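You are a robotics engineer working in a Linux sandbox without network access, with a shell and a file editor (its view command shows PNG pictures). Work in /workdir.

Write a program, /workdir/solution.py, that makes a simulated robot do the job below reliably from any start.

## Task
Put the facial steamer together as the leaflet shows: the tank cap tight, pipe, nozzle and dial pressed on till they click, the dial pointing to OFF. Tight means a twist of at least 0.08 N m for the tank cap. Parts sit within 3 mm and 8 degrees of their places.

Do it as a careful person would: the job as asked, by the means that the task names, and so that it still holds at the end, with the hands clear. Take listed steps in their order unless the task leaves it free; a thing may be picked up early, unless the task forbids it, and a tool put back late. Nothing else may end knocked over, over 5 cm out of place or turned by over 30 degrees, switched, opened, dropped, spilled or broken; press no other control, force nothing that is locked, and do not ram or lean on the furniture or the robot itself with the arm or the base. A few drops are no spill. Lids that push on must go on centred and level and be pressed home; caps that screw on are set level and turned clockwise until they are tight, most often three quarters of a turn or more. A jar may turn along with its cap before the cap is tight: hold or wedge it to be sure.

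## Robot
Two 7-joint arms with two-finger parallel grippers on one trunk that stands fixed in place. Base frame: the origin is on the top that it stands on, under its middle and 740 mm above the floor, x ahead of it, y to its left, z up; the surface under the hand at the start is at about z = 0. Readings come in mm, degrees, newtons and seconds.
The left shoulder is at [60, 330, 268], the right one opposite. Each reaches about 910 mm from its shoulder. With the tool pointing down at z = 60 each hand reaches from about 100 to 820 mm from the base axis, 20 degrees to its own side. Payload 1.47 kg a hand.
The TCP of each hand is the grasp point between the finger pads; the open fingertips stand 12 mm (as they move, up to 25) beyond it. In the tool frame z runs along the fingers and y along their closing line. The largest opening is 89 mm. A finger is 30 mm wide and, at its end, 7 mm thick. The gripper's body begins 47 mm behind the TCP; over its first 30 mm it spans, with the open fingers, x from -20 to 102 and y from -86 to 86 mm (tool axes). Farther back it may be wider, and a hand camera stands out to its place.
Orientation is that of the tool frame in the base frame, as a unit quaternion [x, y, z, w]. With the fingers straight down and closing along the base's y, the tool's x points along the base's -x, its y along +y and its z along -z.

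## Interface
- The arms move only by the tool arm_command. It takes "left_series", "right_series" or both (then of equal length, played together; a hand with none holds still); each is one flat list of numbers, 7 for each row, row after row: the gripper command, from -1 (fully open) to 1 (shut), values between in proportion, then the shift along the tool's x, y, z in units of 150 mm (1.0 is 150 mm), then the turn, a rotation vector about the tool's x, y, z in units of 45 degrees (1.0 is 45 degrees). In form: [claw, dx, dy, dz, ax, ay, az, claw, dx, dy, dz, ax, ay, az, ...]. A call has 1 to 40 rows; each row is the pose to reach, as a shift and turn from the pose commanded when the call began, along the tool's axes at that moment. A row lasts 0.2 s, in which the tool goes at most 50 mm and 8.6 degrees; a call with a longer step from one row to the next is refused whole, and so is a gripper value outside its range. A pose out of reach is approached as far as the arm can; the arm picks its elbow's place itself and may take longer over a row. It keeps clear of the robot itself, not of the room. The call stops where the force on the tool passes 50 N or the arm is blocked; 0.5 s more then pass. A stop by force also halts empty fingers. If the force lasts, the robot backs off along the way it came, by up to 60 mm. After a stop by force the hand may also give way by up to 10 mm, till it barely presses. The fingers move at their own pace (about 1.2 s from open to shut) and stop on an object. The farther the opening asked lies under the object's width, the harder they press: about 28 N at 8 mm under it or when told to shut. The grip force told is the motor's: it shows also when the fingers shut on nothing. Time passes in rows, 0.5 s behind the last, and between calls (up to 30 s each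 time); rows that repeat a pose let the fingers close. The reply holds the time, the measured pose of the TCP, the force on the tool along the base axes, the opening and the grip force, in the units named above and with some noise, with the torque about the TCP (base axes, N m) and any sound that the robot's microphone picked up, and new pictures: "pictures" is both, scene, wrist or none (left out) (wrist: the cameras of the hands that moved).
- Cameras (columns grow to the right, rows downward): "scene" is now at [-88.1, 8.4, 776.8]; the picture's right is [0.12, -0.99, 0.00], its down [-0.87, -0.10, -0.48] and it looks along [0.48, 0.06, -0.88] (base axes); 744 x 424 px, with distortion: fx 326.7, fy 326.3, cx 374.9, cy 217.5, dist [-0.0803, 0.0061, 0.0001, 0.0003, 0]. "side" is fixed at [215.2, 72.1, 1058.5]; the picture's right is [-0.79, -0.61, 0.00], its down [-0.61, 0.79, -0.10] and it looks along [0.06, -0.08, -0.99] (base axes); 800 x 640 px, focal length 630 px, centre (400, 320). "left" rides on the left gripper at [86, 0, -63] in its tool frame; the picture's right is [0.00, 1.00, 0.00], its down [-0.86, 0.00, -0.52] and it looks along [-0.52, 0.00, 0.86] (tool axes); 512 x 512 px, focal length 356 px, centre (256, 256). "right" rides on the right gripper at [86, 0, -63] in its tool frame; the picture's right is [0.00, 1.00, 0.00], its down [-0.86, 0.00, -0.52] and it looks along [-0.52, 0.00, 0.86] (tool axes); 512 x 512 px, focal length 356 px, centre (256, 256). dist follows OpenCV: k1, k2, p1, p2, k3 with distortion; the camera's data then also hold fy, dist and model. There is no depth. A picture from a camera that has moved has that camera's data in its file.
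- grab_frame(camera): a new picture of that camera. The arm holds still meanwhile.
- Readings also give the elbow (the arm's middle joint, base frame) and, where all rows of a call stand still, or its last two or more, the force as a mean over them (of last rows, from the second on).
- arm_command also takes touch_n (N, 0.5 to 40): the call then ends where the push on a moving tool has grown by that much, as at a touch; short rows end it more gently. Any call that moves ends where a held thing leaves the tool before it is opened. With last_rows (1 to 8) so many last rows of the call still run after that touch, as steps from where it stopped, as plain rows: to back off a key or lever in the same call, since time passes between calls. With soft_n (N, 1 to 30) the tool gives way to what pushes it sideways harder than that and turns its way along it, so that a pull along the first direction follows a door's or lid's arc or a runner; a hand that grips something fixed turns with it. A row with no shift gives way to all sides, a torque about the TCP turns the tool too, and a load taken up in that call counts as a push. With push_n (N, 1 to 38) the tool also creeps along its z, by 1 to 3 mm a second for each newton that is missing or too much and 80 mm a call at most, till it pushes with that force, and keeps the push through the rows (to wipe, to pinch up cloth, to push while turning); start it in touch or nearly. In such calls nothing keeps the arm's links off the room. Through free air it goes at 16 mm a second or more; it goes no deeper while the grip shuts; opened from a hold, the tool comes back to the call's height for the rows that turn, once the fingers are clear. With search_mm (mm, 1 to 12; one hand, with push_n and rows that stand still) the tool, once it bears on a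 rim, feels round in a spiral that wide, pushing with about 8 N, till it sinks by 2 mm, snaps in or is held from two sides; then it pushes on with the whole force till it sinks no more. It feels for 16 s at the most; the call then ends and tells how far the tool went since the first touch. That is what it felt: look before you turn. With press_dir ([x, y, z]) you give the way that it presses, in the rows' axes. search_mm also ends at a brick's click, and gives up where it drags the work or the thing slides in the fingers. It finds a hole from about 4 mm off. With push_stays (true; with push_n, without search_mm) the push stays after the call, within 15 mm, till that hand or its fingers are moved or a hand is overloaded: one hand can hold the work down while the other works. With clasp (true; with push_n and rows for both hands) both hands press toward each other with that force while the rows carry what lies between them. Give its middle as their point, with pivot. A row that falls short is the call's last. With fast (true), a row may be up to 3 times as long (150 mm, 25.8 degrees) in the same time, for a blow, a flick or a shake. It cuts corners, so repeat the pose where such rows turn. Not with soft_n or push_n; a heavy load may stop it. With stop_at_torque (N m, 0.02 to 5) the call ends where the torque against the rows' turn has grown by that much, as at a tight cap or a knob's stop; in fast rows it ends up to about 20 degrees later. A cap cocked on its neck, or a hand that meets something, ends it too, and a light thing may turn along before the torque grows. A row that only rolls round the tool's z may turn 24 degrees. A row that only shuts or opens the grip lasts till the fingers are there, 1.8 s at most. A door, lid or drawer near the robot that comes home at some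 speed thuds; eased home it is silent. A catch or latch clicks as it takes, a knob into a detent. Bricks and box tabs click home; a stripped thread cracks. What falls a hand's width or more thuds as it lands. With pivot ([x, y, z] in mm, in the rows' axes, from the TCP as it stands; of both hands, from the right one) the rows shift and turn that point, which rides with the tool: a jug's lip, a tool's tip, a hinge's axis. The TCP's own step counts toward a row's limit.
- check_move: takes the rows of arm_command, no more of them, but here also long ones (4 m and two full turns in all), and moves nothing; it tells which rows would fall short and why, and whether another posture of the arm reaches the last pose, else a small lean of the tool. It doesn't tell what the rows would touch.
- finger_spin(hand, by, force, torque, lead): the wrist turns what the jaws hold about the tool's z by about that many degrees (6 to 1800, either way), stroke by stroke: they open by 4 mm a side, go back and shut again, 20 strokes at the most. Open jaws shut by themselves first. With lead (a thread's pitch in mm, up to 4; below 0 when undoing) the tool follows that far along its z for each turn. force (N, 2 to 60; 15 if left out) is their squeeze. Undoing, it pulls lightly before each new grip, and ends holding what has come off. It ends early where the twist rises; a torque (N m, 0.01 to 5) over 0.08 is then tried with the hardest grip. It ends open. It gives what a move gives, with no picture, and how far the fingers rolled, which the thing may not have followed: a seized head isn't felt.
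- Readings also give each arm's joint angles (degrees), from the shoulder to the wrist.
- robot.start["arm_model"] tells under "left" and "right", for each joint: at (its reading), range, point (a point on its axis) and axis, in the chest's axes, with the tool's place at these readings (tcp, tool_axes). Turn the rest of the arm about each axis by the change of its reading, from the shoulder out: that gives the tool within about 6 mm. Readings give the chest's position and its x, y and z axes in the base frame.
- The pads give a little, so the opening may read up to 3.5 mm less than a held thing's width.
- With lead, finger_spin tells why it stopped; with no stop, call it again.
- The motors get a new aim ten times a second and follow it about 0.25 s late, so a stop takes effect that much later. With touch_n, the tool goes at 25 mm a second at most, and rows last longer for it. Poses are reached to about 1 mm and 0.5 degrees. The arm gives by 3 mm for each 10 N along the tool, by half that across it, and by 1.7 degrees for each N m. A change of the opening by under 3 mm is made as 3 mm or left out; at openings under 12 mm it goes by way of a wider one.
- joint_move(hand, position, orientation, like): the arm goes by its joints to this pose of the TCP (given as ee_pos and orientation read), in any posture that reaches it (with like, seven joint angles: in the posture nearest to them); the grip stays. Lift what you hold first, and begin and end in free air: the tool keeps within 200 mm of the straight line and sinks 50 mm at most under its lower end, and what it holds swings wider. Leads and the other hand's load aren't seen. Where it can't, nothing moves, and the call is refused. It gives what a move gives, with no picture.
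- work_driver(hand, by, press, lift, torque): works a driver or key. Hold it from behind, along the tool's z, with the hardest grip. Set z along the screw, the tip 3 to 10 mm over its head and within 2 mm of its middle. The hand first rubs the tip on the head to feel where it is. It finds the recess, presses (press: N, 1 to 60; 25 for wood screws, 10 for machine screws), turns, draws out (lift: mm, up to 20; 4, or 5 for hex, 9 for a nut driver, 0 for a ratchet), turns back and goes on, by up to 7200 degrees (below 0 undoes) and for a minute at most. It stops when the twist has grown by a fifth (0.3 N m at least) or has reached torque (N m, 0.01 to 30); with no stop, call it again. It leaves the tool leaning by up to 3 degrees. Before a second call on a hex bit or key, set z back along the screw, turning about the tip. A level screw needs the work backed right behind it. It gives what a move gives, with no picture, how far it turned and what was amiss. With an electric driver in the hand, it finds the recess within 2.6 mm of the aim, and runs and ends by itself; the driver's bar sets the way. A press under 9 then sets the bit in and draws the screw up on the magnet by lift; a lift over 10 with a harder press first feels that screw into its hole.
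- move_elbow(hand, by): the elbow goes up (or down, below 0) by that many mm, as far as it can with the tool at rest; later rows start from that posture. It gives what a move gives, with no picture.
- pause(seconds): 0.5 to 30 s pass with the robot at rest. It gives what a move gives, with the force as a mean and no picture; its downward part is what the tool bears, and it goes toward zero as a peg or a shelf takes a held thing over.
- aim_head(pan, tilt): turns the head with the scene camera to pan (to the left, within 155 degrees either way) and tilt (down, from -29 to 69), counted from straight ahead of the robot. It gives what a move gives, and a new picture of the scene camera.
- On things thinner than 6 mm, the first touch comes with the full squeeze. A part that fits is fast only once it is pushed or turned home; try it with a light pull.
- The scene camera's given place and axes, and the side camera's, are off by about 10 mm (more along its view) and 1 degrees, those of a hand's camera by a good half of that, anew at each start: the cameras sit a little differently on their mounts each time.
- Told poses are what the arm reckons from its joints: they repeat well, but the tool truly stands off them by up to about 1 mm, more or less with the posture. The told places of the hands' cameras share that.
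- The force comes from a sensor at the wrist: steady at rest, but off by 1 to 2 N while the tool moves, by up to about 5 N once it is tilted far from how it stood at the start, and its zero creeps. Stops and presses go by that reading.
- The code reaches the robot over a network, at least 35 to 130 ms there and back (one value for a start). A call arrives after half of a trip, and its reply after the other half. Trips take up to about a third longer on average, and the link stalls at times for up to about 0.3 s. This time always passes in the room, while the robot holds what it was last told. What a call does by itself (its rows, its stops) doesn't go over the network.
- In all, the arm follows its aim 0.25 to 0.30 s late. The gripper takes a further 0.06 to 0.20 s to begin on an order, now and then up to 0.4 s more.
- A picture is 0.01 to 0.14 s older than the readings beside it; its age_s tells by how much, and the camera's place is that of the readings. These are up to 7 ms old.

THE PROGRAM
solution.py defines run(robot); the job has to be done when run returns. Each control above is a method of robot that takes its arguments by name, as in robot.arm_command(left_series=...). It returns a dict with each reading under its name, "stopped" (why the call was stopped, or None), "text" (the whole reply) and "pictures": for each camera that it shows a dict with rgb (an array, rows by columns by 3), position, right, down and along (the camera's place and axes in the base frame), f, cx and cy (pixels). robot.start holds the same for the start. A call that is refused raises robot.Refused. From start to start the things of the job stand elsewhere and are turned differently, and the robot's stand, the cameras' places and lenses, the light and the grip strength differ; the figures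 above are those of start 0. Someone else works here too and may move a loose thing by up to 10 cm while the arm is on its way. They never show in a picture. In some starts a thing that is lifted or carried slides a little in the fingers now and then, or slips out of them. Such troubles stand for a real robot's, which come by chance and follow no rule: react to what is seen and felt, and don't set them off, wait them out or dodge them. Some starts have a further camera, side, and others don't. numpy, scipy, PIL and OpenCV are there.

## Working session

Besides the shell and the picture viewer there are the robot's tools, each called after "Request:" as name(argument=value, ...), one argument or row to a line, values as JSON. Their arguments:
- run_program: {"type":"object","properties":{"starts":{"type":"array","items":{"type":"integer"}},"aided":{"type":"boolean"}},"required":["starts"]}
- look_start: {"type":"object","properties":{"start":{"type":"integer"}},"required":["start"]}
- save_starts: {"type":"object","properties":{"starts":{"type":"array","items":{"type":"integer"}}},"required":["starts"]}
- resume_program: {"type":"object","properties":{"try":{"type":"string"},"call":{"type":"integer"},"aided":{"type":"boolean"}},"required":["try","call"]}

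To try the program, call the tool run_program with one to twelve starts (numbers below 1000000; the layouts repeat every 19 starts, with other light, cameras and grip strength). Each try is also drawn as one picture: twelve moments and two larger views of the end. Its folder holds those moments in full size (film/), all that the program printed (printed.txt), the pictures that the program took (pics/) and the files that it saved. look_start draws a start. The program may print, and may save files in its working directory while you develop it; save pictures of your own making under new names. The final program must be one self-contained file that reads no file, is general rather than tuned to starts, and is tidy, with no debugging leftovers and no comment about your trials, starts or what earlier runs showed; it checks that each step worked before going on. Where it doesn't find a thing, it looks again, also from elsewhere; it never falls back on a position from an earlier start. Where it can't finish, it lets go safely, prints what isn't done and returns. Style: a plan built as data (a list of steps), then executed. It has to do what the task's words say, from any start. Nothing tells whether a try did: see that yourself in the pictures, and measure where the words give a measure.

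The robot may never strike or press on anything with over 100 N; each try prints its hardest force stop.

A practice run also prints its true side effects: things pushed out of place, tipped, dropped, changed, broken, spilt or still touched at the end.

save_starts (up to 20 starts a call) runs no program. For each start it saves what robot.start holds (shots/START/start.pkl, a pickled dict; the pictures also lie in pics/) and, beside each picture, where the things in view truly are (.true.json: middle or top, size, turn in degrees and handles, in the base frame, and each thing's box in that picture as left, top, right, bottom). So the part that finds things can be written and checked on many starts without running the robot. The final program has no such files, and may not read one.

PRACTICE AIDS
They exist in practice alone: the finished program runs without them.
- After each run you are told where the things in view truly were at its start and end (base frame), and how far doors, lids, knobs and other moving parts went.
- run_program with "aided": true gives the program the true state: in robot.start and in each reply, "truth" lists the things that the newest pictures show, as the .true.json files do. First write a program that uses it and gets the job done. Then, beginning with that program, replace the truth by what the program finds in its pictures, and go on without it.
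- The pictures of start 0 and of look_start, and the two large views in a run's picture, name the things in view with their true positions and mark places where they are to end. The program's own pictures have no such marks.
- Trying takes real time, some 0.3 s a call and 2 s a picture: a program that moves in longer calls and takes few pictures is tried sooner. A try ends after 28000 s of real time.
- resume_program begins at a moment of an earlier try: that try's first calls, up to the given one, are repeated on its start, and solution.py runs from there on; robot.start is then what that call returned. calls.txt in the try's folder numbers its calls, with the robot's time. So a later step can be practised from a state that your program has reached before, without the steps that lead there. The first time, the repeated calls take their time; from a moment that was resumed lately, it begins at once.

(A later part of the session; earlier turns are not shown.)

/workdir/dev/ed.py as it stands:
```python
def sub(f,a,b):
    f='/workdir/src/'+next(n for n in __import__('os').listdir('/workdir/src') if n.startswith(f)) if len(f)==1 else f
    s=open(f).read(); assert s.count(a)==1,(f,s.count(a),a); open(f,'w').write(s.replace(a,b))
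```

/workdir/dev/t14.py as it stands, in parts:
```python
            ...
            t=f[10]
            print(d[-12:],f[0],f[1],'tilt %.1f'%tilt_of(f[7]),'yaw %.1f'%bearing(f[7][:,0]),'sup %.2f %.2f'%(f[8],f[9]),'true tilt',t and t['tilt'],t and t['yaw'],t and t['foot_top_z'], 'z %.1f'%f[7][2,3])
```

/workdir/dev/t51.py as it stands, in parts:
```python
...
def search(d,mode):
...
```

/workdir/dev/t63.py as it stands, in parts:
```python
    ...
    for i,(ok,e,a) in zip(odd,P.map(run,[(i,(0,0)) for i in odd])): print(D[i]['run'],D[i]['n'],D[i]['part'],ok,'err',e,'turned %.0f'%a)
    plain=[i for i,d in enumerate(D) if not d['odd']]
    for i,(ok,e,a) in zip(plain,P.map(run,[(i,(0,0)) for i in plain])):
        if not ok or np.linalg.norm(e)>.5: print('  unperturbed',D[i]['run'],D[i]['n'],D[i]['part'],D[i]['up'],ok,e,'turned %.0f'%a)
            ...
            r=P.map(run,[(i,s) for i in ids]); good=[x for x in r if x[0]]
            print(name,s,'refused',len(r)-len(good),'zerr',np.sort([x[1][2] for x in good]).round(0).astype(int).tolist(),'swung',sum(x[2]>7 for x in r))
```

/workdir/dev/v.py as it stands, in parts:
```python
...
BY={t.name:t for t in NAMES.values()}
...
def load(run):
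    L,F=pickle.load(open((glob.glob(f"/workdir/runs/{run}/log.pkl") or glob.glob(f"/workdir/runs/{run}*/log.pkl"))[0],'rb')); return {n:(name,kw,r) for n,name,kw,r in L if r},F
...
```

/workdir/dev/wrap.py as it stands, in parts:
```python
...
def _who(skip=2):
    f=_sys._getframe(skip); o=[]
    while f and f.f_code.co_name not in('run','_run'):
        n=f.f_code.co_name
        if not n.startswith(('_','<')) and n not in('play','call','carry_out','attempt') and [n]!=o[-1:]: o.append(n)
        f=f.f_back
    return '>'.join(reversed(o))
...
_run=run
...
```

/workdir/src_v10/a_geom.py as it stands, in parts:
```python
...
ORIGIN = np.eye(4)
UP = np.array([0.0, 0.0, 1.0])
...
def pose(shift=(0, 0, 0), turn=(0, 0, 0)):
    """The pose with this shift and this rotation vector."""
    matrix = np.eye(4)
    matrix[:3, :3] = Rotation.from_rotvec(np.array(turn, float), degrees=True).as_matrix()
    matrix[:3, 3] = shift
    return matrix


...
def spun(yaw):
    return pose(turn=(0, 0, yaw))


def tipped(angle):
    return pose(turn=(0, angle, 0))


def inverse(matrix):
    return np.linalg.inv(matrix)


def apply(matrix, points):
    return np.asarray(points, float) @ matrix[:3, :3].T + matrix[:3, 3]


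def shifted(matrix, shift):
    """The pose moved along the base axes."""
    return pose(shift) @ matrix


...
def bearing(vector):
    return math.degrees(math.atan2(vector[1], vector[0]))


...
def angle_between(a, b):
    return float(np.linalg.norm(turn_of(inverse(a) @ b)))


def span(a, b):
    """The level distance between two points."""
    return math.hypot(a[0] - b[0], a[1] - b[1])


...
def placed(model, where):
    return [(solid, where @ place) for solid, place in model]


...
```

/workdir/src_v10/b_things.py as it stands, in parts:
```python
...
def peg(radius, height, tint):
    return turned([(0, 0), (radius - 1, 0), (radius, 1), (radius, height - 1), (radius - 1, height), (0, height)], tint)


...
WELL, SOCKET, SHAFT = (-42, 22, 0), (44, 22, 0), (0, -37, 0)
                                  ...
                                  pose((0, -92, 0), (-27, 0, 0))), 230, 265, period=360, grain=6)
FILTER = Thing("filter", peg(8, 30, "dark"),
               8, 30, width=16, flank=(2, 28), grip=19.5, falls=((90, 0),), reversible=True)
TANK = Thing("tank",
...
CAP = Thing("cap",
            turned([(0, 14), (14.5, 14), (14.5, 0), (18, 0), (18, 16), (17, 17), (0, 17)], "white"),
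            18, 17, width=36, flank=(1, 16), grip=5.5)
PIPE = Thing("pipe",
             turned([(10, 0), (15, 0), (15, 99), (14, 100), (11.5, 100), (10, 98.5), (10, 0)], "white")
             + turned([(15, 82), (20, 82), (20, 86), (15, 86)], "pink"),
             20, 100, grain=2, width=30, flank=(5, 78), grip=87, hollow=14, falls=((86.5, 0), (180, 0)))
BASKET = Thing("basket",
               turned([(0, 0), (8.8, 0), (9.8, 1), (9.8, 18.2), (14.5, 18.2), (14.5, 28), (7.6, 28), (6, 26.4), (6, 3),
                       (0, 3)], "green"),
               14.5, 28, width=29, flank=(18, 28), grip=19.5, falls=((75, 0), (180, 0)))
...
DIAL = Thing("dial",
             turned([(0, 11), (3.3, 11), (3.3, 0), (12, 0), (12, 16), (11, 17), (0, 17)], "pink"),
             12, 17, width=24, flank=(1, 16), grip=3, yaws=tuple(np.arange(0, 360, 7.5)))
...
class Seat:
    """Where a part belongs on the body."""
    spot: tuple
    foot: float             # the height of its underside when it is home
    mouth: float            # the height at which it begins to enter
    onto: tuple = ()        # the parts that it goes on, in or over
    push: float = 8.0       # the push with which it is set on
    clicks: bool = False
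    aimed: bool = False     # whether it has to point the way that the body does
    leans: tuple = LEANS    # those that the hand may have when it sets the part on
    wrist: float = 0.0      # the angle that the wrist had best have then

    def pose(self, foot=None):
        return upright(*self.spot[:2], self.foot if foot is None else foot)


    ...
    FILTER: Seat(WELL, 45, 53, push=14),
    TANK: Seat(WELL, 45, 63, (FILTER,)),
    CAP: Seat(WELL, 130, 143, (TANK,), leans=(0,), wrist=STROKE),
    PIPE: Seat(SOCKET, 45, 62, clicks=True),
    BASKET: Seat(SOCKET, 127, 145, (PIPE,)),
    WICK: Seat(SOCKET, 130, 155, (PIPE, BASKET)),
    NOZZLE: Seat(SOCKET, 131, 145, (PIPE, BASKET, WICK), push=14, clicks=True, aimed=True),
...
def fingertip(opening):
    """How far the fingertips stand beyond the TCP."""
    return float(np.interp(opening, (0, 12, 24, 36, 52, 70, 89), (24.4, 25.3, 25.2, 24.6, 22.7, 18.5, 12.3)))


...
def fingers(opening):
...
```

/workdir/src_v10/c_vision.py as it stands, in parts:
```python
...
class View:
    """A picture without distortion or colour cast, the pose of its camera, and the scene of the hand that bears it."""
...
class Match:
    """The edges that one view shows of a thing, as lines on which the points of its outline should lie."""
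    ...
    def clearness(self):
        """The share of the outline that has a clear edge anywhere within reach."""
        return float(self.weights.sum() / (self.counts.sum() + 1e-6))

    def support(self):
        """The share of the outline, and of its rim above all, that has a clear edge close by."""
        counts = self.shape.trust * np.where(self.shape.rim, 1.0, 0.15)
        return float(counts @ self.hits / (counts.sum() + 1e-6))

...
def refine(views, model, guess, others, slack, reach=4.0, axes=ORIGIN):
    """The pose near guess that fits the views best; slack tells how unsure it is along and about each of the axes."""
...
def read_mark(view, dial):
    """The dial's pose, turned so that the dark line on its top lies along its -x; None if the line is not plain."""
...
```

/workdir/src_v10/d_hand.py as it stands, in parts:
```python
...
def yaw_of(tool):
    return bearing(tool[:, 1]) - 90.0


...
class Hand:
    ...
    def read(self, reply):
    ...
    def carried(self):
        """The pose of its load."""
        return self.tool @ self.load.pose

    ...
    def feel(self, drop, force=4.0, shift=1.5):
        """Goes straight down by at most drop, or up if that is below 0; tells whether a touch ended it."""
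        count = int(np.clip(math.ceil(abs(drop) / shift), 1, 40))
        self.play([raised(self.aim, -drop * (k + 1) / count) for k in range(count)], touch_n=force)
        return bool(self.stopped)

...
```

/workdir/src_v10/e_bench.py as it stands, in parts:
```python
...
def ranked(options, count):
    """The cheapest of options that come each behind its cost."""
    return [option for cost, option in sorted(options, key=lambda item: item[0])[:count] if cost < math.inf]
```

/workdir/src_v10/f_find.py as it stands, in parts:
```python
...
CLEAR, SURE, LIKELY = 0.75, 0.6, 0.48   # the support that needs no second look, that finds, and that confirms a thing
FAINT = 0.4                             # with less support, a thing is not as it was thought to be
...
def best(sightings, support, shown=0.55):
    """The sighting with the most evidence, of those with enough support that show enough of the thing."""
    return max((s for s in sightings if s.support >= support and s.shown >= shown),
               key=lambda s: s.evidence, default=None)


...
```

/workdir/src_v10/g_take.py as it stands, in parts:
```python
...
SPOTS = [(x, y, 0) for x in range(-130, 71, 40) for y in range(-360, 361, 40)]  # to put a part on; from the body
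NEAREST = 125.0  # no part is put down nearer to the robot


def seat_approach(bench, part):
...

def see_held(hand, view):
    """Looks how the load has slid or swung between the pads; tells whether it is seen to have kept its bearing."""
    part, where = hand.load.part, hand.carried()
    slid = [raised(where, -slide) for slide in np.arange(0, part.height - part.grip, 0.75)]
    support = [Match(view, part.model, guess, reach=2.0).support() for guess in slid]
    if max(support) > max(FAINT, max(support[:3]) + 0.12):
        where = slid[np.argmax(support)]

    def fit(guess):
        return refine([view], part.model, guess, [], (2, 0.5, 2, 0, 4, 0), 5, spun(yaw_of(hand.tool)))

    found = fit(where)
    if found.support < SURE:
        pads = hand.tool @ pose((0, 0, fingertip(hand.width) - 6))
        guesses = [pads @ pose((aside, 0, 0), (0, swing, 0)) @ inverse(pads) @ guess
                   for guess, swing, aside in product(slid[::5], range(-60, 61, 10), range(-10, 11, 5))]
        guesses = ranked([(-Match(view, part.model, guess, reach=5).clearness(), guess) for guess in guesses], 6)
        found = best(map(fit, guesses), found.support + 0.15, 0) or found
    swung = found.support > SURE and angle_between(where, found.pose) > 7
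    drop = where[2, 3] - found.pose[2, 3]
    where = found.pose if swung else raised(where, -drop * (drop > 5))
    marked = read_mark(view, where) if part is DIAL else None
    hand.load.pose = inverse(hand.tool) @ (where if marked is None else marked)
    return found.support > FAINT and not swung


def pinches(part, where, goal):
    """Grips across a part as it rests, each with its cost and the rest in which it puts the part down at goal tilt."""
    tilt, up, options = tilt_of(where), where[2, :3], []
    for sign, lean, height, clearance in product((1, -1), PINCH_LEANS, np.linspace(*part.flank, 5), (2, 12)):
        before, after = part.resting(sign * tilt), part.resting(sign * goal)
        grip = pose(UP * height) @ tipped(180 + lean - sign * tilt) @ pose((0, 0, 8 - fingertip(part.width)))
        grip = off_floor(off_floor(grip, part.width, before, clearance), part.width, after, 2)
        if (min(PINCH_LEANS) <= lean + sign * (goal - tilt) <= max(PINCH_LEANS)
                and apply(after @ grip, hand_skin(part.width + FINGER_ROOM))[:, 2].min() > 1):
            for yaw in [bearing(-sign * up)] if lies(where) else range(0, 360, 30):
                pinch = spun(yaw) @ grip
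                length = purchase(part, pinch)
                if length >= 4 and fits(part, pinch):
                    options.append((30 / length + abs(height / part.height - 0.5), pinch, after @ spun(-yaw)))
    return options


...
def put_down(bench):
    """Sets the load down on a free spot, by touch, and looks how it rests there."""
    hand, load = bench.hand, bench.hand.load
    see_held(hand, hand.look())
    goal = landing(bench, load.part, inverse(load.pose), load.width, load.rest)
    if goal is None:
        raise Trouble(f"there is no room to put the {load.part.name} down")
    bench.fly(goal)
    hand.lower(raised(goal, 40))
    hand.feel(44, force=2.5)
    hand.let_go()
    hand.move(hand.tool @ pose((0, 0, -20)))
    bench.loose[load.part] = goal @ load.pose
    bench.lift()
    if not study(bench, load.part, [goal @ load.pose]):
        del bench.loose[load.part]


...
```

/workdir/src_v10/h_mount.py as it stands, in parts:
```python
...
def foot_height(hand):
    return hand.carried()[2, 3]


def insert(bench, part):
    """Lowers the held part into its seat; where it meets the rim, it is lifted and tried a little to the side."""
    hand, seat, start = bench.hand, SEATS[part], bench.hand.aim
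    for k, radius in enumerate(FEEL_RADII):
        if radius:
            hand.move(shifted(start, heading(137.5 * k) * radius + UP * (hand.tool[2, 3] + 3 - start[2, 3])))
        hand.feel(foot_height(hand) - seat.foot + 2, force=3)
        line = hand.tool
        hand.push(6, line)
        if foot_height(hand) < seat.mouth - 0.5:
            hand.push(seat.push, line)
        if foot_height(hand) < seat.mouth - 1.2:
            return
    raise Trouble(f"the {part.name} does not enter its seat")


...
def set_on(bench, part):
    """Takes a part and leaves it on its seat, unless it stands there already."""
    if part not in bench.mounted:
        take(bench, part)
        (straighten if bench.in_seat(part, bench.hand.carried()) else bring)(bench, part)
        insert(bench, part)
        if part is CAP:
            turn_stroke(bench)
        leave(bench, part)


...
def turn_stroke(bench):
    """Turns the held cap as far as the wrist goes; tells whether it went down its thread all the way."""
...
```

View /workdir/dev/a.png

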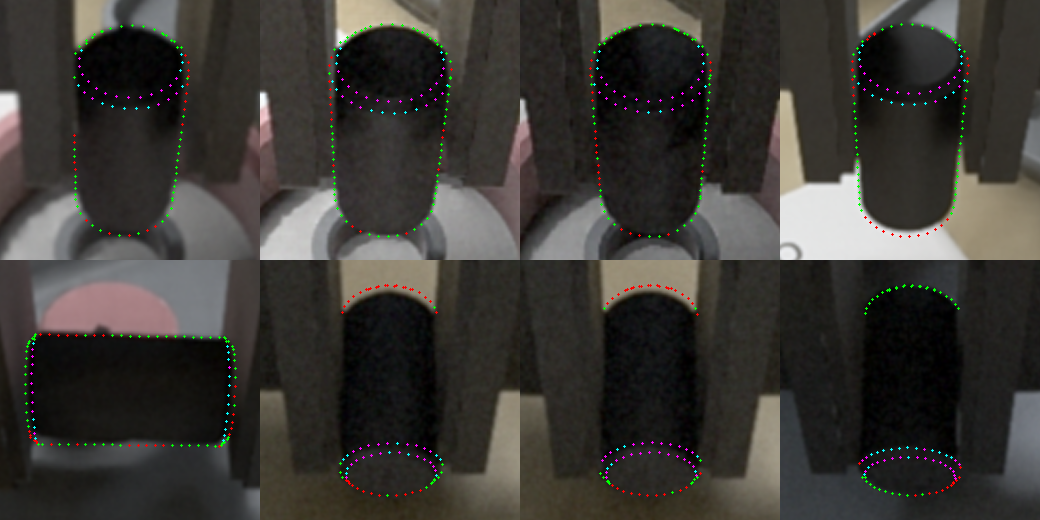

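```bash
cd /workdir && diff -r src src_v10 && python - <<'EOF'
exec(open('dev/ed.py').read())
s=open('src/g_take.py').read()
a=s.index('def see_held'); b=s.index('def pinches')
new='''def see_held(hand, view):
    """Looks how the load has slid or swung between the pads; tells whether it is seen to have kept its bearing."""
    part, held, level = hand.load.part, hand.carried(), spun(yaw_of(hand.tool))
    pads = hand.tool @ pose((0, 0, fingertip(hand.width) - 6))

    def slid(asides, step):
        return [shifted(held, apply(level, (aside, 0, rise)))
                for aside, rise in product(asides, np.arange(part.grip - part.height, 9, step))]

    def fit(guess):
        return refine([view], part.model, guess, [], (2, 0.5, 2, 0, 4, 0), 5, level)

    found = fit(held)
    guesses = [(-Match(view, part.model, guess, reach=2).support(), guess) for guess in slid(range(-6, 7, 3), 1)]
    found = best(map(fit, ranked(guesses, 3)), found.support + 0.08, 0) or found
    if found.support < SURE:
        guesses = [pads @ tipped(swing) @ inverse(pads) @ guess
                   for guess, swing in product(slid(range(-10, 11, 5), 4), range(-60, 61, 10))]
        guesses = [(-Match(view, part.model, guess, reach=5).clearness(), guess) for guess in guesses]
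        found = best(map(fit, ranked(guesses, 6)), found.support + 0.15, 0) or found
    swung = found.support > SURE and angle_between(held, found.pose) > 7
    slide = apply(found.pose, UP * part.grip) - apply(held, UP * part.grip)
    where = found.pose if swung else shifted(held, slide * (np.linalg.norm(slide) > LEAST_SLIDE))
    marked = read_mark(view, where) if part is DIAL else None
    hand.load.pose = inverse(hand.tool) @ (where if marked is None else marked)
    return found.support > FAINT and not swung


'''
open('src/g_take.py','w').write(s[:a]+new+s[b:])
sub('g','NEAREST = 125.0  # no part is put down nearer to the robot\n','NEAREST = 125.0     # no part is put down nearer to the robot\nLEAST_SLIDE = 3.5   # a shorter one in the fingers is not to be told from the error of a single view\n')
sub('b','peg(8, 30, "dark"),\n','peg(7.7, 30, "dark"),  # a dark thing looks a little thinner than it is\n')
EOF
grep -n "def tipped" -A3 src/a_geom.py
python - <<'EOF'
s=open('/workdir/dev/t63.py').read()
s=s.replace("""'zerr',np.sort([x[1][2] for x in good]).round(0).astype(int).tolist(),""","""'x/z err',' '.join('%.0f/%.0f'%(x[1][0],x[1][2]) for x in good),""").replace("plain=[i for i,d in enumerate(D) if not d['odd']]","plain=[i for i,d in enumerate(D) if not d['odd']]; some=plain[::int(sys.argv[3])]").replace("zip(plain,P.map(run,[(i,(0,0)) for i in plain]))","zip(some,P.map(run,[(i,(0,0)) for i in some]))").replace("'swung',sum(x[2]>7 for x in r))","'swung',sum(x[2]>7 for x in r),flush=True)")
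open('/workdir/dev/t63.py','w').write(s)
EOF
export OMP_NUM_THREADS=1 OPENBLAS_NUM_THREADS=1; time timeout 560 python dev/t63.py 4 "[(0,6),(-2.5,6),(5,0),(-3,-5)]" 4 | sed 's/-0\//0\//g; s/\/-0/\/0/g'
```

```text
46:def tipped(angle):
47-    return pose(turn=(0, angle, 0))
48-
49-
045_start85 324 basket True err [-0.5  0.5 -0.8] turned 0
045_start85 327 basket True err [-0.7  0.2 -0.8] turned 0
031_start3 838 nozzle True err [-0.6  0.2  0.7] turned 0
039_start56 181 tank True err [0.8 1.1 0.6] turned 0
034_start17 109 tank True err [ 0.6 -0.2  0.1] turned 0
059_start213 109 tank True err [ 0.8 -0.4 -1. ] turned 0
052_start208 373 nozzle False err [-4.5 -0.3  6.4] turned 34
045_start89 133 filter True err [ 2.2 -0.2 -2.2] turned 0
059_start219 164 tank True err [ 0.2 -0.7 -0.1] turned 0
031_start12 93 tank True err [ 1.5  0.6 -1.2] turned 0
040_start48 414 basket True err [-5.   1.   1.3] turned 0
069_start317 371 basket True err [-0.8 -0.2 -0.4] turned 0
069_start317 373 basket True err [-0.9 -0.2 -0.4] turned 0
  unperturbed 060_start239 523 cap False True [-0.5 -0.3 -4.2] turned 0
  unperturbed 036_start28 355 filter False True [ 5.5  0.  -1.9] turned 0
  unperturbed 052_start208 376 nozzle False False [-2.1 -0.1  3.9] turned 34
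tank (0, 6) refused 0 x/z err 1/0 0/0 1/0 0/0 swung 0
tank (-2.5, 6) refused 0 x/z err 1/0 0/0 0/0 0/0 swung 0
tank (5, 0) refused 0 x/z err 0/0 0/0 1/0 0/0 swung 0
tank (-3, -5) refused 0 x/z err 3/5 0/0 0/0 0/0 swung 0
nozzle (0, 6) refused 0 x/z err 0/-1 0/-6 0/-2 0/-1 swung 0
nozzle (-2.5, 6) refused 0 x/z err 0/-1 0/-2 1/-2 0/-1 swung 0
nozzle (5, 0) refused 0 x/z err 0/-1 0/0 0/-1 0/0 swung 0
nozzle (-3, -5) refused 0 x/z err 0/-1 0/0 1/-1 0/0 swung 0
pipe (0, 6) refused 0 x/z err 0/0 0/-1 0/0 1/-1 swung 0
pipe (-2.5, 6) refused 0 x/z err 0/0 0/-1 0/0 1/-1 swung 0
pipe (5, 0) refused 0 x/z err 0/0 0/-1 0/0 1/-1 swung 0
pipe (-3, -5) refused 0 x/z err 0/0 0/-1 0/0 1/-1 swung 0
basket (0, 6) refused 0 x/z err 0/0 1/0 0/0 0/0 swung 0
basket (-2.5, 6) refused 0 x/z err 0/0 1/0 0/0 0/0 swung 0
basket (5, 0) refused 0 x/z err 0/0 1/0 0/0 0/0 swung 0
basket (-3, -5) refused 0 x/z err 0/0 1/0 0/0 0/0 swung 0
dial (0, 6) refused 0 x/z err 1/-1 0/0 3/-1 1/-1 swung 0
dial (-2.5, 6) refused 0 x/z err 1/-1 0/0 3/-1 2/-1 swung 0
dial (5, 0) refused 0 x/z err 1/-1 1/-1 3/-1 1/-1 swung 0
dial (-3, -5) refused 0 x/z err 1/-1 0/0 3/-1 1/-1 swung 0
wick (0, 6) refused 0 x/z err 0/1 -1/1 0/0 0/0 swung 0
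wick (-2.5, 6) refused 0 x/z err 0/1 -1/1 0/0 1/-1 swung 0
wick (5, 0) refused 0 x/z err 0/1 -1/1 0/0 0/0 swung 0
wick (-3, -5) refused 0 x/z err 0/1 -1/1 0/0 0/0 swung 0
filter (0, 6) refused 0 x/z err 1/-1 0/0 1/-1 2/-1 swung 0
filter (-2.5, 6) refused 0 x/z err 1/-1 0/0 1/-1 2/-1 swung 0
filter (5, 0) refused 0 x/z err 1/-1 0/0 1/-1 0/0 swung 0
filter (-3, -5) refused 0 x/z err 1/-1 0/0 0/0 2/-1 swung 0
cap (0, 6) refused 0 x/z err 0/1 0/0 0/0 0/0 swung 0
cap (-2.5, 6) refused 0 x/z err 0/1 0/0 0/0 0/0 swung 0
cap (5, 0) refused 0 x/z err 0/1 0/0 0/0 -1/0 swung 0
cap (-3, -5) refused 0 x/z err 0/1 0/0 0/0 0/0 swung 0
real	1m50.582s
user	3m13.531s
sys	0m0.434s
```

```bash
cd /workdir && cat > dev/t65.py <<'EOF'
import re,glob,collections,numpy as np
F0=dict(tank=84,pipe=71,basket=154,wick=164,filter=62,nozzle=176,dial=63,cap=152)
S=collections.defaultdict(list)
for f in sorted(glob.glob('/workdir/runs/0[4-7]*_start*/printed.txt')):
    part=None; z0=z=None
    for l in open(f):
        m=re.match(r'== step \d+\.\d+ (\w+) (\w+)',l)
        if m:
            if part and z0 and z: S[part].append((round(F0[part]-(z0-z),1),f.split('/')[-2]))
            part=m[2] if m[1]=='set_on' else None; z0=z=None
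        elif part:
            m=re.search(r'(\S+) \[\s*([\d.-]+)\s+([\d.-]+)\s+([\d.-]+)\s*\] yaw',l)
            if m and 'bring>move' in m[1]: z0=float(m[4])
            if m and 'insert>push' in m[1]: z=float(m[4])
for p,v in S.items():
    v.sort(); print(p,len(v),np.percentile([x[0] for x in v],(0,5,50,95)).round(1),v[-3:])
EOF
python dev/t65.py
```

```text
filter 62 [43.3 44.4 45.  45.7] [(46.1, '041_start60'), (46.6, '052_start207'), (50.0, '065_start237')]
dial 54 [45.2 45.6 46.3 47.1] [(47.2, '041_start62'), (47.3, '052_start200'), (47.4, '049_start117')]
tank 57 [43.9 44.3 45.  48.5] [(48.7, '047_start101'), (50.4, '059_start222'), (52.7, '059_start219')]
pipe 56 [45.2 45.4 46.2 47. ] [(47.1, '045_start79'), (47.2, '041_start60'), (47.4, '060_start230')]
basket 55 [123.4 126.3 127.1 127.7] [(127.7, '059_start214'), (127.9, '041_start63'), (130.6, '059_start218')]
nozzle 56 [134.8 135.3 136.4 137.2] [(137.2, '045_start80'), (137.8, '059_start219'), (141.1, '052_start208')]
cap 54 [134.3 135.6 136.3 136.9] [(137.0, '049_start117'), (137.1, '045_start88'), (138.2, '059_start212')]
wick 54 [129.2 129.3 129.9 130.7] [(130.7, '070_start317'), (131.1, '047_start101'), (132.0, '049_start117')]
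```

```bash
cd /workdir && cat > dev/t66.py <<'EOF'
UPTO='g'
exec(open('/workdir/dev/v.py').read())
import collections,random
from multiprocessing import Pool
D=[d for d in pickle.load(open('/workdir/dev/held2.pkl','rb')) if not d['odd']]
def run(job):
    i,(dx,dz)=job; d=D[i]
    part=BY[d['part']]; p=dict(d['pic']); p['rgb']=cv2.imdecode(p['rgb'],1)
    view=View(p,d['cam'],d['white'],placed(fingers(d['width']),d['tool']))
    level=spun(yaw_of(d['tool'])); held=shifted(d['before'],-apply(level,(dx,0,dz)))
    fit=lambda g: refine([view],part.model,g,[],(2,.5,2,0,4,0),5,level)
    g=[shifted(held,apply(level,(a,0,r))) for a,r in product(range(-6,7,3),np.arange(part.grip-part.height,9,1))]
    S=[fit(held)]+[fit(x) for x in ranked([(-Match(view,part.model,x,reach=2).support(),x) for x in g],3)]
    return dict(part=part.name,up=d['up'],s=(dx,dz),run=d['run'],n=d['n'],S=[(s.support,s.evidence,level[:3,:3].T@(apply(s.pose,UP*part.grip)-apply(d['before'],UP*part.grip))) for s in S])
if __name__=='__main__':
    random.seed(2); jobs=[(i,(0,0)) for i in range(len(D))]
    for i,d in enumerate(D):
        if d['up']:
            a=random.uniform(0,2*np.pi); r=random.uniform(4,8); jobs.append((i,(np.clip(r*np.cos(a),-6,6),r*np.sin(a))))
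    with Pool(2) as P: pickle.dump(P.map(run,jobs,8),open('/workdir/dev/slidefits.pkl','wb'))
EOF
export OMP_NUM_THREADS=1 OPENBLAS_NUM_THREADS=1; time timeout 570 python dev/t66.py
cat > dev/t67.py <<'EOF'
import pickle,numpy as np,collections
R=pickle.load(open('/workdir/dev/slidefits.pkl','rb'))
for rule in ('s.08','s.04','s.02','s0','e'):
    bad=collections.Counter(); worst=[]
    for r in R:
        f,*C=r['S']
        if rule=='e': g=max(r['S'],key=lambda s:s[1])
        else: g=max([c for c in C if c[0]>=f[0]+float(rule[1:])],key=lambda s:s[1],default=f)
        off=np.array([r['s'][0],0,r['s'][1]]); slide=g[2]+off
        e=g[2] if np.linalg.norm(slide)>3.5 else -off
        k='plain' if r['s']==(0,0) else 'slid'
        if np.linalg.norm(e)>3.5: bad[k,r['up'],r['part']]+=1; worst.append((k,r['up'],r['part'],e[[0,2]].round(0).tolist()))
    print(rule,dict(bad))
    if rule in('s.04','s.02'): print('    ',worst)
EOF
python dev/t67.py
```

```text
s.08 {('plain', True, 'wick'): 1, ('plain', False, 'cap'): 1, ('plain', False, 'nozzle'): 1, ('plain', False, 'filter'): 1, ('slid', True, 'filter'): 1, ('slid', True, 'wick'): 3, ('slid', True, 'dial'): 1, ('slid', True, 'tank'): 4, ('slid', True, 'nozzle'): 3}
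s.04 {('plain', False, 'filter'): 2, ('plain', False, 'cap'): 1, ('plain', False, 'nozzle'): 1, ('slid', True, 'filter'): 1, ('slid', True, 'wick'): 3, ('slid', True, 'dial'): 1, ('slid', True, 'tank'): 3, ('slid', True, 'nozzle'): 3}
     [('plain', False, 'filter', [4.0, -1.0]), ('plain', False, 'cap', [-0.0, -4.0]), ('plain', False, 'nozzle', [1.0, -29.0]), ('plain', False, 'filter', [-4.0, 4.0]), ('slid', True, 'filter', [5.0, -2.0]), ('slid', True, 'wick', [-6.0, 2.0]), ('slid', True, 'wick', [2.0, -3.0]), ('slid', True, 'dial', [4.0, -2.0]), ('slid', True, 'tank', [-2.0, 5.0]), ('slid', True, 'nozzle', [-1.0, -6.0]), ('slid', True, 'nozzle', [-3.0, -3.0]), ('slid', True, 'wick', [-3.0, 5.0]), ('slid', True, 'tank', [2.0, 5.0]), ('slid', True, 'tank', [1.0, 5.0]), ('slid', True, 'nozzle', [-0.0, -5.0])]
s.02 {('plain', False, 'filter'): 2, ('plain', False, 'cap'): 1, ('plain', False, 'nozzle'): 1, ('slid', True, 'filter'): 1, ('slid', True, 'wick'): 2, ('slid', True, 'dial'): 1, ('slid', True, 'nozzle'): 2, ('slid', True, 'tank'): 2}
     [('plain', False, 'filter', [4.0, -1.0]), ('plain', False, 'cap', [-0.0, -4.0]), ('plain', False, 'nozzle', [1.0, -29.0]), ('plain', False, 'filter', [-4.0, 4.0]), ('slid', True, 'filter', [5.0, -2.0]), ('slid', True, 'wick', [-6.0, 2.0]), ('slid', True, 'wick', [2.0, -3.0]), ('slid', True, 'dial', [4.0, -2.0]), ('slid', True, 'nozzle', [-1.0, -6.0]), ('slid', True, 'nozzle', [-3.0, -3.0]), ('slid', True, 'tank', [2.0, 5.0]), ('slid', True, 'tank', [1.0, 5.0])]
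s0 {('plain', False, 'filter'): 3, ('plain', False, 'cap'): 1, ('plain', False, 'nozzle'): 2, ('slid', True, 'wick'): 1, ('slid', True, 'dial'): 1, ('slid', True, 'tank'): 1}
e {('plain', True, 'dial'): 1, ('plain', False, 'filter'): 2, ('plain', False, 'cap'): 1, ('plain', False, 'nozzle'): 2, ('slid', True, 'wick'): 1, ('slid', True, 'dial'): 1}
real	4m0.034s
user	7m50.715s
sys	0m0.335s
```

```bash
cd /workdir && python - <<'EOF'
import pickle,numpy as np
R=pickle.load(open('/workdir/dev/slidefits.pkl','rb'))
for r in R:
    f,*C=r['S']; g=max([c for c in C if c[0]>=f[0]],key=lambda s:s[1],default=f)
    off=np.array([r['s'][0],0,r['s'][1]]); slide=g[2]+off; e=g[2] if np.linalg.norm(slide)>3.5 else -off
    if np.linalg.norm(e)>3.5: print(r['run'],r['n'],r['part'],r['up'],np.round(r['s']),e.round(1),'%.2f %.2f'%(f[0],g[0]))
exec(open('dev/ed.py').read())
sub('g','found = best(map(fit, ranked(guesses, 3)), found.support + 0.08, 0) or found','found = best(map(fit, ranked(guesses, 3)), found.support, 0) or found')
sub('g','hand.feel(44, force=2.5)','hand.feel(48, force=2.5)')
sub('b','''    push: float = 8.0       # the push with which it is set on
''','''    entry: float = 3.0      # how far it has to sink from there to be surely in, and not on the rim
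    push: float = 8.0       # the push with which it is set on
''')
sub('b','TANK: Seat(WELL, 45, 63, (FILTER,)),','TANK: Seat(WELL, 45, 63, (FILTER,), entry=8),')
sub('b','PIPE: Seat(SOCKET, 45, 62, clicks=True),','PIPE: Seat(SOCKET, 45, 62, entry=8, clicks=True),')
sub('b','BASKET: Seat(SOCKET, 127, 145, (PIPE,)),','BASKET: Seat(SOCKET, 127, 145, (PIPE,), entry=8),')
sub('b','WICK: Seat(SOCKET, 130, 155, (PIPE, BASKET)),','WICK: Seat(SOCKET, 130, 155, (PIPE, BASKET), entry=8),')
sub('h','''        if foot_height(hand) < seat.mouth - 1.2:
            return
    raise''','''        if foot_height(hand) < seat.mouth - seat.entry:
            return
    hand.feel(-15)
    raise''')
EOF
diff -r src_v10 src; cat dev/h_inj.py
```

```text
036_start28 1123 filter False [0 0] [ 3.5  0.1 -1. ] 0.74 0.82
060_start239 523 cap False [0 0] [-0.5 -0.3 -4.3] 0.69 0.70
058_start208 375 nozzle False [0 0] [  0.6   0.  -29. ] 0.19 0.33
045_start89 136 filter False [0 0] [-4.  -0.   3.5] 0.74 0.79
036_start28 551 filter False [0 0] [ 3.4  0.1 -1.5] 0.86 0.87
052_start208 376 nozzle False [0 0] [ 0.4 -0.1 -7.5] 0.31 0.32
059_start212 315 wick True [5. 4.] [ 2.5  0.4 -2.7] 0.59 0.91
040_start52 1093 dial True [-4.  2.] [ 3.7 -0.  -2.4] 0.87 0.87
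070_start317 146 tank True [-2. -5.] [ 1.6 -0.   4.9] 0.65 0.65
diff -r src_v10/b_things.py src/b_things.py
80c80
< FILTER = Thing("filter", peg(8, 30, "dark"),
---
> FILTER = Thing("filter", peg(7.7, 30, "dark"),  # a dark thing looks a little thinner than it is
120a121
>     entry: float = 3.0      # how far it has to sink from there to be surely in, and not on the rim
133c134
<     TANK: Seat(WELL, 45, 63, (FILTER,)),
---
>     TANK: Seat(WELL, 45, 63, (FILTER,), entry=8),
135,137c136,138
<     PIPE: Seat(SOCKET, 45, 62, clicks=True),
<     BASKET: Seat(SOCKET, 127, 145, (PIPE,)),
<     WICK: Seat(SOCKET, 130, 155, (PIPE, BASKET)),
---
>     PIPE: Seat(SOCKET, 45, 62, entry=8, clicks=True),
>     BASKET: Seat(SOCKET, 127, 145, (PIPE,), entry=8),
>     WICK: Seat(SOCKET, 130, 155, (PIPE, BASKET), entry=8),
diff -r src_v10/g_take.py src/g_take.py
73c73,74
< NEAREST = 125.0  # no part is put down nearer to the robot
---
> NEAREST = 125.0     # no part is put down nearer to the robot
> LEAST_SLIDE = 3.5   # a shorter one in the fingers is not to be told from the error of a single view
138,142c139,144
<     part, where = hand.load.part, hand.carried()
<     slid = [raised(where, -slide) for slide in np.arange(0, part.height - part.grip, 0.75)]
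<     support = [Match(view, part.model, guess, reach=2.0).support() for guess in slid]
<     if max(support) > max(FAINT, max(support[:3]) + 0.12):
<         where = slid[np.argmax(support)]
---
>     part, held, level = hand.load.part, hand.carried(), spun(yaw_of(hand.tool))
>     pads = hand.tool @ pose((0, 0, fingertip(hand.width) - 6))
> 
>     def slid(asides, step):
>         return [shifted(held, apply(level, (aside, 0, rise)))
>                 for aside, rise in product(asides, np.arange(part.grip - part.height, 9, step))]
145c147
<         return refine([view], part.model, guess, [], (2, 0.5, 2, 0, 4, 0), 5, spun(yaw_of(hand.tool)))
---
>         return refine([view], part.model, guess, [], (2, 0.5, 2, 0, 4, 0), 5, level)
147c149,151
<     found = fit(where)
---
>     found = fit(held)
>     guesses = [(-Match(view, part.model, guess, reach=2).support(), guess) for guess in slid(range(-6, 7, 3), 1)]
>     found = best(map(fit, ranked(guesses, 3)), found.support, 0) or found
149,156c153,159
<         pads = hand.tool @ pose((0, 0, fingertip(hand.width) - 6))
<         guesses = [pads @ pose((aside, 0, 0), (0, swing, 0)) @ inverse(pads) @ guess
<                    for guess, swing, aside in product(slid[::5], range(-60, 61, 10), range(-10, 11, 5))]
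<         guesses = ranked([(-Match(view, part.model, guess, reach=5).clearness(), guess) for guess in guesses], 6)
<         found = best(map(fit, guesses), found.support + 0.15, 0) or found
<     swung = found.support > SURE and angle_between(where, found.pose) > 7
<     drop = where[2, 3] - found.pose[2, 3]
<     where = found.pose if swung else raised(where, -drop * (drop > 5))
---
>         guesses = [pads @ tipped(swing) @ inverse(pads) @ guess
>                    for guess, swing in product(slid(range(-10, 11, 5), 4), range(-60, 61, 10))]
>         guesses = [(-Match(view, part.model, guess, reach=5).clearness(), guess) for guess in guesses]
>         found = best(map(fit, ranked(guesses, 6)), found.support + 0.15, 0) or found
>     swung = found.support > SURE and angle_between(held, found.pose) > 7
>     slide = apply(found.pose, UP * part.grip) - apply(held, UP * part.grip)
>     where = found.pose if swung else shifted(held, slide * (np.linalg.norm(slide) > LEAST_SLIDE))
232c235
<     hand.feel(44, force=2.5)
---
>     hand.feel(48, force=2.5)
diff -r src_v10/h_mount.py src/h_mount.py
73c73
<         if foot_height(hand) < seat.mouth - 1.2:
---
>         if foot_height(hand) < seat.mouth - seat.entry:
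74a75
>     hand.feel(-15)

_play0=Hand.play
_INJ={}; _FELL={}
class _Lost(Exception): pass
def _play1(self,poses,**o):
    w=_who(); L=self.load
    kind='lower' if 'bring>lower>feel' in w else 'rise' if 'bring>fly>rise' in w else 'move' if 'bring>fly' in w else None
    if L and L.part in _INJ and kind==_INJ[L.part][0] and len(poses)>1:
        kind,u=_INJ.pop(L.part); k=int(u*(len(poses)-1))
        rows=poses[:k+3]; rows=rows+rows[-1:]*(k+6-len(rows))
        ser=np.array(self.series(rows)[self.side+'_series']).reshape(-1,7)
        ser[k:,0]=1-2*(L.width+7)/FULL_OPENING
        self.read(self.robot.arm_command(**{self.side+'_series':ser.ravel().tolist()})); self.aim=self.tool
        print('!! INJECT drop',L.part.name,kind,'at',self.carried()[:3,3]); _FELL[L.part]=(kind,_P[0].n)
        return _play0(self,[self.aim]*3)
    return _play0(self,poses,**o)
Hand.play=_play1
_NEEDS={TANK:FILTER,CAP:TANK,BASKET:PIPE,WICK:BASKET,NOZZLE:PIPE}
_hunt=hunt; _HUNTS={}
_over=Bench.overlook
def _over1(b,*a):
    if _who().endswith('hunt'):
        _HUNTS['n']=_HUNTS.get('n',0)+1
        if _HUNTS['n']>13: raise Trouble('hunt cut')
    return _over(b,*a)
Bench.overlook=_over1
def hunt(b,part): _HUNTS.clear(); return _hunt(b,part)
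def _HOOK(p):
    rng=np.random.default_rng(int(abs(p.start['left_ee_pos'][0]*1000+p.start['right_ee_pos'][1]*10))+globals().get('_SEED',0))
    for q in PARTS: _INJ[q]=(rng.choice(['rise','move','lower'],p=[.55,.3,.15]),rng.uniform(0,1))
    b=Bench(p); failed=set(); res=[]
    for step in PLAN:
        if _NEEDS.get(step.part) in failed or step.part in failed: failed.add(step.part); continue
        n0=p.n; k0=len(_TROUBLES); ok=False; at=None
        for a in range(3):
            ok=attempt(b,step)
            if ok: break
            if not attempt(b,BACK_OFF): attempt(b,BACK_OFF)
            t=_TRUTH.get(step.part)
            if at is None and t: at=(apply(inverse(b.body),np.array(t['centre'])).round().astype(int).tolist(),t['tilt'])
            if _TROUBLES[-1][1]=='hunt cut': break
        if not ok:
            failed.add(step.part); attempt(b,Step('x',BODY,(let_go_safely,)))
        if len(_TROUBLES)>k0:
            res.append('%s %s %s %s calls %d %s'%(step.part.name,'OK' if ok else 'FAIL',_FELL.get(step.part),at,p.n-n0,[t for t in _TROUBLES[k0:] if 'left the' not in t[1]]))
            print('RESULT',res[-1])
    _TROUBLES[:]=res
```

```bash
cd /workdir && python - <<'EOF'
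exec(open('dev/ed.py').read())
sub('g','''    where = found.pose if swung else shifted(held, slide * (np.linalg.norm(slide) > LEAST_SLIDE))
''','''    moved = found.support > FAINT and np.linalg.norm(slide) > LEAST_SLIDE
    where = found.pose if swung else shifted(held, slide * moved)
''')
sub('h','''        if part is CAP:
            turn_stroke(bench)
''','''        if part is CAP and span(bench.hand.carried()[:, 3], bench.hand.tool[:, 3]) < 2:  # on the wrist's axis
            turn_stroke(bench)
''')
EOF
grep -n "def span" -A3 src/a_geom.py
cat > dev/h_slide.py <<'EOF'

_lower0=Hand.lower; _OFF=[None]; _DONE=set(); _RNG=[None]
def _lower1(self,goal,within=3.0):
    if _OFF[0] is not None and _who().endswith('take>pick'):
        goal=shifted(goal,-apply(spun(yaw_of(goal)),_OFF[0]))
    return _lower0(self,goal,within)
Hand.lower=_lower1
_pick1=pick
def pick(bench,part,grip,girth,rest,room):
    _OFF[0]=None
    if rest is ORIGIN and part not in _DONE:
        r=_RNG[0]; up=min(6.0,part.grip-2.5) if part is not PIPE else 0.5
        _OFF[0]=np.array([r.choice([-4.5,-2.5,0,2.5,4.5]) if up>4 else r.choice([-4.5,4.5]),0,up if r.random()<.75 else -2.0])
    ok=_pick1(bench,part,grip,girth,rest,room)
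    if ok and _OFF[0] is not None:
        _DONE.add(part); h=bench.hand; h.load.pose=inverse(h.tool)@shifted(h.carried(),-apply(spun(yaw_of(h.tool)),_OFF[0]))
        print('!! INJECT offset',part.name,_OFF[0])
    _OFF[0]=None
    return ok
def _HOOK(p):
    _RNG[0]=np.random.default_rng(int(abs(p.start['left_ee_pos'][0]*1000+p.start['right_ee_pos'][1]*10)))
    _run(p)
EOF
python dev/build.py hook=dev/h_slide.py pad=1
```

```text
100:def span(a, b):
101-    """The level distance between two points."""
102-    return math.hypot(a[0] - b[0], a[1] - b[1])
103-
2372 lines
```

Request:
run_program(
  starts=[317,301,308,314],
  aided=true,
)

```text
start 317: the program ran to its end; ended at 776 s after 470 calls; force stops 0; side effects: none; picture: runs/073_start317/film.png
truly, at the start (base frame, mm): steamer body middle [193.0, -203.0, 32.0], turned -88.0 degrees; charcoal filter middle [248.0, 57.0, 19.0], turned -91.0 degrees; water tank middle [238.0, 122.0, 53.0], turned -91.0 degrees; aroma basket middle [165.0, -441.0, 18.0], turned -81.0 degrees; aroma wick middle [235.0, -435.0, 23.0], turned -81.0 degrees; tank cap middle [177.0, -7.0, 13.0], turned -91.0 degrees; steam pipe middle [254.0, -589.0, 54.0], turned -81.0 degrees; swivel nozzle middle [233.0, -510.0, 41.0], turned -61.0 degrees; dial knob middle [247.0, -3.0, 13.0], turned -151.0 degrees; steamer leaflet middle [508.0, -239.0, 133.0], turned -86.0 degrees; left steamer tray middle [208.0, 77.0, 7.0], turned -91.0 degrees; right steamer tray middle [208.0, -521.0, 7.0], turned -81.0 degrees; honey stock carton middle [590.0, 175.0, 55.0], turned -91.0 degrees
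truly, at the end (base frame, mm): steamer body middle [194.0, -164.0, 32.0], turned -85.0 degrees; charcoal filter middle [212.0, -120.0, 60.0], turned -175.0 degrees; water tank middle [212.0, -121.0, 94.0], turned -66.0 degrees; aroma basket middle [220.0, -206.0, 141.0], turned 0.0 degrees; aroma wick middle [220.0, -206.0, 149.0], turned -18.0 degrees; tank cap middle [212.0, -121.0, 139.0], turned 55.0 degrees; steam pipe middle [220.0, -206.0, 95.0], turned 15.0 degrees; swivel nozzle middle [211.0, -207.0, 168.0], turned -84.0 degrees; dial knob middle [157.0, -168.0, 54.0], turned -85.0 degrees; right steamer tray middle [208.0, -521.0, 7.0], turned -81.0 degrees; aloe stock carton middle [590.0, 415.0, 55.0], turned -88.0 degrees; honey stock carton middle [590.0, 175.0, 55.0], turned -91.0 degrees; olive stock carton middle [590.0, -630.0, 55.0], turned -92.0 degrees; left steamer tray middle [208.0, 77.0, 7.0], turned -91.0 degrees; steamer leaflet middle [508.0, -239.0, 133.0], turned -86.0 degrees
                                                                                                                                                                                                                                                                                                                                                                                                                                                                                                                                                                                                                                                                                                                                                                                                                                                                                                                                                                                                                                                                                                                                                                                                                                                                                                                                                                                                                            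                                                                                                                                                                                                                                                                                                                                                                                                                                                                                                                                                                                                                                                                                                                                                                                                                                                                                                                                                                                                                                                                                                                                                              
TROUBLES

start 301: the program ran to its end; ended at 869 s after 479 calls; force stops 0; side effects: none; picture: runs/073_start301/film.png
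truly, at the start (base frame, mm): steamer body middle [265.0, 82.0, 32.0], turned -92.0 degrees; charcoal filter middle [295.0, 307.0, 19.0], turned -90.0 degrees; water tank middle [285.0, 372.0, 53.0], turned -90.0 degrees; aroma basket middle [222.0, -188.0, 18.0], turned -82.0 degrees; aroma wick middle [292.0, -183.0, 23.0], turned -82.0 degrees; tank cap middle [225.0, 242.0, 13.0], turned -90.0 degrees; steam pipe middle [308.0, -338.0, 54.0], turned -82.0 degrees; swivel nozzle middle [289.0, -257.0, 41.0], turned -62.0 degrees; dial knob middle [295.0, 247.0, 13.0], turned -150.0 degrees; steamer leaflet middle [531.0, -4.0, 133.0], turned -77.0 degrees; aloe stock carton middle [640.0, 665.0, 55.0], turned -88.0 degrees; left steamer tray middle [255.0, 327.0, 7.0], turned -90.0 degrees; right steamer tray middle [263.0, -268.0, 7.0], turned -82.0 degrees; honey stock carton middle [640.0, 425.0, 55.0], turned -91.0 degrees
truly, at the end (base frame, mm): steamer body middle [265.0, 82.0, 32.0], turned -92.0 degrees; charcoal filter middle [289.0, 122.0, 60.0], turned -93.0 degrees; water tank middle [289.0, 122.0, 94.0], turned -98.0 degrees; aroma basket middle [285.0, 37.0, 141.0], turned -71.0 degrees; aroma wick middle [285.0, 37.0, 149.0], turned -67.0 degrees; tank cap middle [289.0, 122.0, 139.0], turned 142.0 degrees; steam pipe middle [285.0, 37.0, 95.0], turned -23.0 degrees; swivel nozzle middle [276.0, 37.0, 168.0], turned -92.0 degrees; dial knob middle [228.0, 83.0, 54.0], turned -94.0 degrees; right steamer tray middle [263.0, -268.0, 7.0], turned -82.0 degrees; left steamer tray middle [255.0, 327.0, 7.0], turned -90.0 degrees; olive stock carton middle [640.0, -380.0, 55.0], turned -92.0 degrees; honey stock carton middle [640.0, 425.0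, 55.0], turned -91.0 degrees; aloe stock carton middle [640.0, 665.0, 55.0], turned -88.0 degrees; steamer leaflet middle [531.0, -4.0, 133.0], turned -77.0 degrees
                                                                                                                                                                                                                                                                                                                                                                                                                                                                                                                                                                                                                                                                                                                                                                                                                                                                                                                                                                                                                                                                                                                                                                                                                                                                                                                                                                                                                                                                                                                                                                                                                                                                                                                                                                                                                                                                                                                                                                                                                                                                                                                                                                                                                                                                                                                          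                                                                                                                                                                                                                            
TROUBLES
 (258, 'the pipe left the fingers')

start 308: the program ran to its end; ended at 770 s after 436 calls; force stops 0; side effects: none; picture: runs/073_start308/film.png
truly, at the start (base frame, mm): steamer body middle [259.0, 73.0, 32.0], turned -109.0 degrees; charcoal filter middle [295.0, 307.0, 19.0], turned -90.0 degrees; water tank middle [285.0, 372.0, 53.0], turned -90.0 degrees; aroma basket middle [216.0, -169.0, 18.0], turned -88.0 degrees; aroma wick middle [286.0, -171.0, 23.0], turned -88.0 degrees; tank cap middle [225.0, 242.0, 13.0], turned -90.0 degrees; steam pipe middle [287.0, -326.0, 54.0], turned -88.0 degrees; swivel nozzle middle [276.0, -244.0, 41.0], turned -68.0 degrees; dial knob middle [295.0, 247.0, 13.0], turned -150.0 degrees; steamer leaflet middle [522.0, -5.0, 133.0], turned -105.0 degrees; left steamer tray middle [255.0, 327.0, 7.0], turned -90.0 degrees; right steamer tray middle [249.0, -253.0, 7.0], turned -88.0 degrees; honey stock carton middle [640.0, 425.0, 55.0], turned -91.0 degrees
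truly, at the end (base frame, mm): steamer body middle [260.0, 72.0, 32.0], turned -109.0 degrees; charcoal filter middle [295.0, 105.0, 60.0], turned -94.0 degrees; water tank middle [294.0, 105.0, 94.0], turned -102.0 degrees; aroma basket middle [266.0, 24.0, 141.0], turned -78.0 degrees; aroma wick middle [265.0, 24.0, 149.0], turned -75.0 degrees; tank cap middle [294.0, 105.0, 139.0], turned 137.0 degrees; steam pipe middle [266.0, 24.0, 95.0], turned -31.0 degrees; swivel nozzle middle [258.0, 27.0, 168.0], turned -109.0 degrees; dial knob middle [225.0, 85.0, 54.0], turned -109.0 degrees; right steamer tray middle [249.0, -253.0, 7.0], turned -88.0 degrees; left steamer tray middle [255.0, 327.0, 7.0], turned -90.0 degrees; olive stock carton middle [640.0, -380.0, 55.0], turned -92.0 degrees; honey stock carton middle [640.0, 425.0, 55.0], turned -91.0 degrees; steamer leaflet middle [522.0, -5.0, 133.0], turned -105.0 degrees; aloe stock carton middle [640.0, 665.0, 55.0], turned -88.0 degrees
                                                                                                                                                                                                                                                                                                                                                                                                                                                                                                                                                                                                                                                                                                                                                                                                                                                                                                                                                                                                                                                                                                                                                                                                                                                                                                                                                                                                                                    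                                                                                                                                                                                                                                                                                                                                                                                                                                                                                                                                                                                                                                                                                                                                                                                                                                                                                                                                                                                                                                                                                                                                                      
TROUBLES

start 314: the program ran to its end; ended at 826 s after 474 calls; force stops 0; side effects: none; picture: runs/073_start314/film.png
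truly, at the start (base frame, mm): steamer body middle [214.0, -240.0, 32.0], turned -90.0 degrees; charcoal filter middle [245.0, 7.0, 19.0], turned -90.0 degrees; water tank middle [235.0, 72.0, 53.0], turned -90.0 degrees; aroma basket middle [174.0, -459.0, 18.0], turned -85.0 degrees; aroma wick middle [244.0, -458.0, 23.0], turned -85.0 degrees; tank cap middle [175.0, -58.0, 13.0], turned -90.0 degrees; steam pipe middle [252.0, -613.0, 54.0], turned -85.0 degrees; swivel nozzle middle [237.0, -532.0, 41.0], turned -65.0 degrees; dial knob middle [245.0, -53.0, 13.0], turned -150.0 degrees; honey stock carton middle [590.0, 125.0, 55.0], turned -91.0 degrees; right steamer tray middle [211.0, -541.0, 7.0], turned -85.0 degrees; steamer leaflet middle [490.0, -323.0, 133.0], turned -99.0 degrees; left steamer tray middle [205.0, 27.0, 7.0], turned -90.0 degrees
truly, at the end (base frame, mm): steamer body middle [236.0, -207.0, 32.0], turned -111.0 degrees; charcoal filter middle [271.0, -176.0, 60.0], turned 175.0 degrees; water tank middle [271.0, -176.0, 94.0], turned -36.0 degrees; aroma basket middle [241.0, -256.0, 141.0], turned -18.0 degrees; aroma wick middle [241.0, -256.0, 149.0], turned -7.0 degrees; tank cap middle [271.0, -176.0, 139.0], turned 54.0 degrees; steam pipe middle [241.0, -256.0, 95.0], turned 5.0 degrees; swivel nozzle middle [232.0, -253.0, 169.0], turned -111.0 degrees; dial knob middle [201.0, -194.0, 54.0], turned -114.0 degrees; right steamer tray middle [211.0, -541.0, 7.0], turned -85.0 degrees; aloe stock carton middle [590.0, 365.0, 55.0], turned -88.0 degrees; honey stock carton middle [590.0, 125.0, 55.0], turned -91.0 degrees; steamer leaflet middle [490.0, -323.0, 133.0], turned -99.0 degrees; olive stock carton middle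 [590.0, -680.0, 55.0], turned -92.0 degrees
                                                                                                                                                                                                                                                                                                                                                                                                                                                                                                                                                                                                                                                                                                                                                                                                                                                                                                                                                                                                                                                                                                                                                                                                                                                                                                                                                                                                                                                                                                                                                                                                                                                                                                                                                                                                                                                                                                                                                                                                                                                                                                                                                                                                                                                                                                                                                                                                                                                   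                                                                                                                                       
TROUBLES
```

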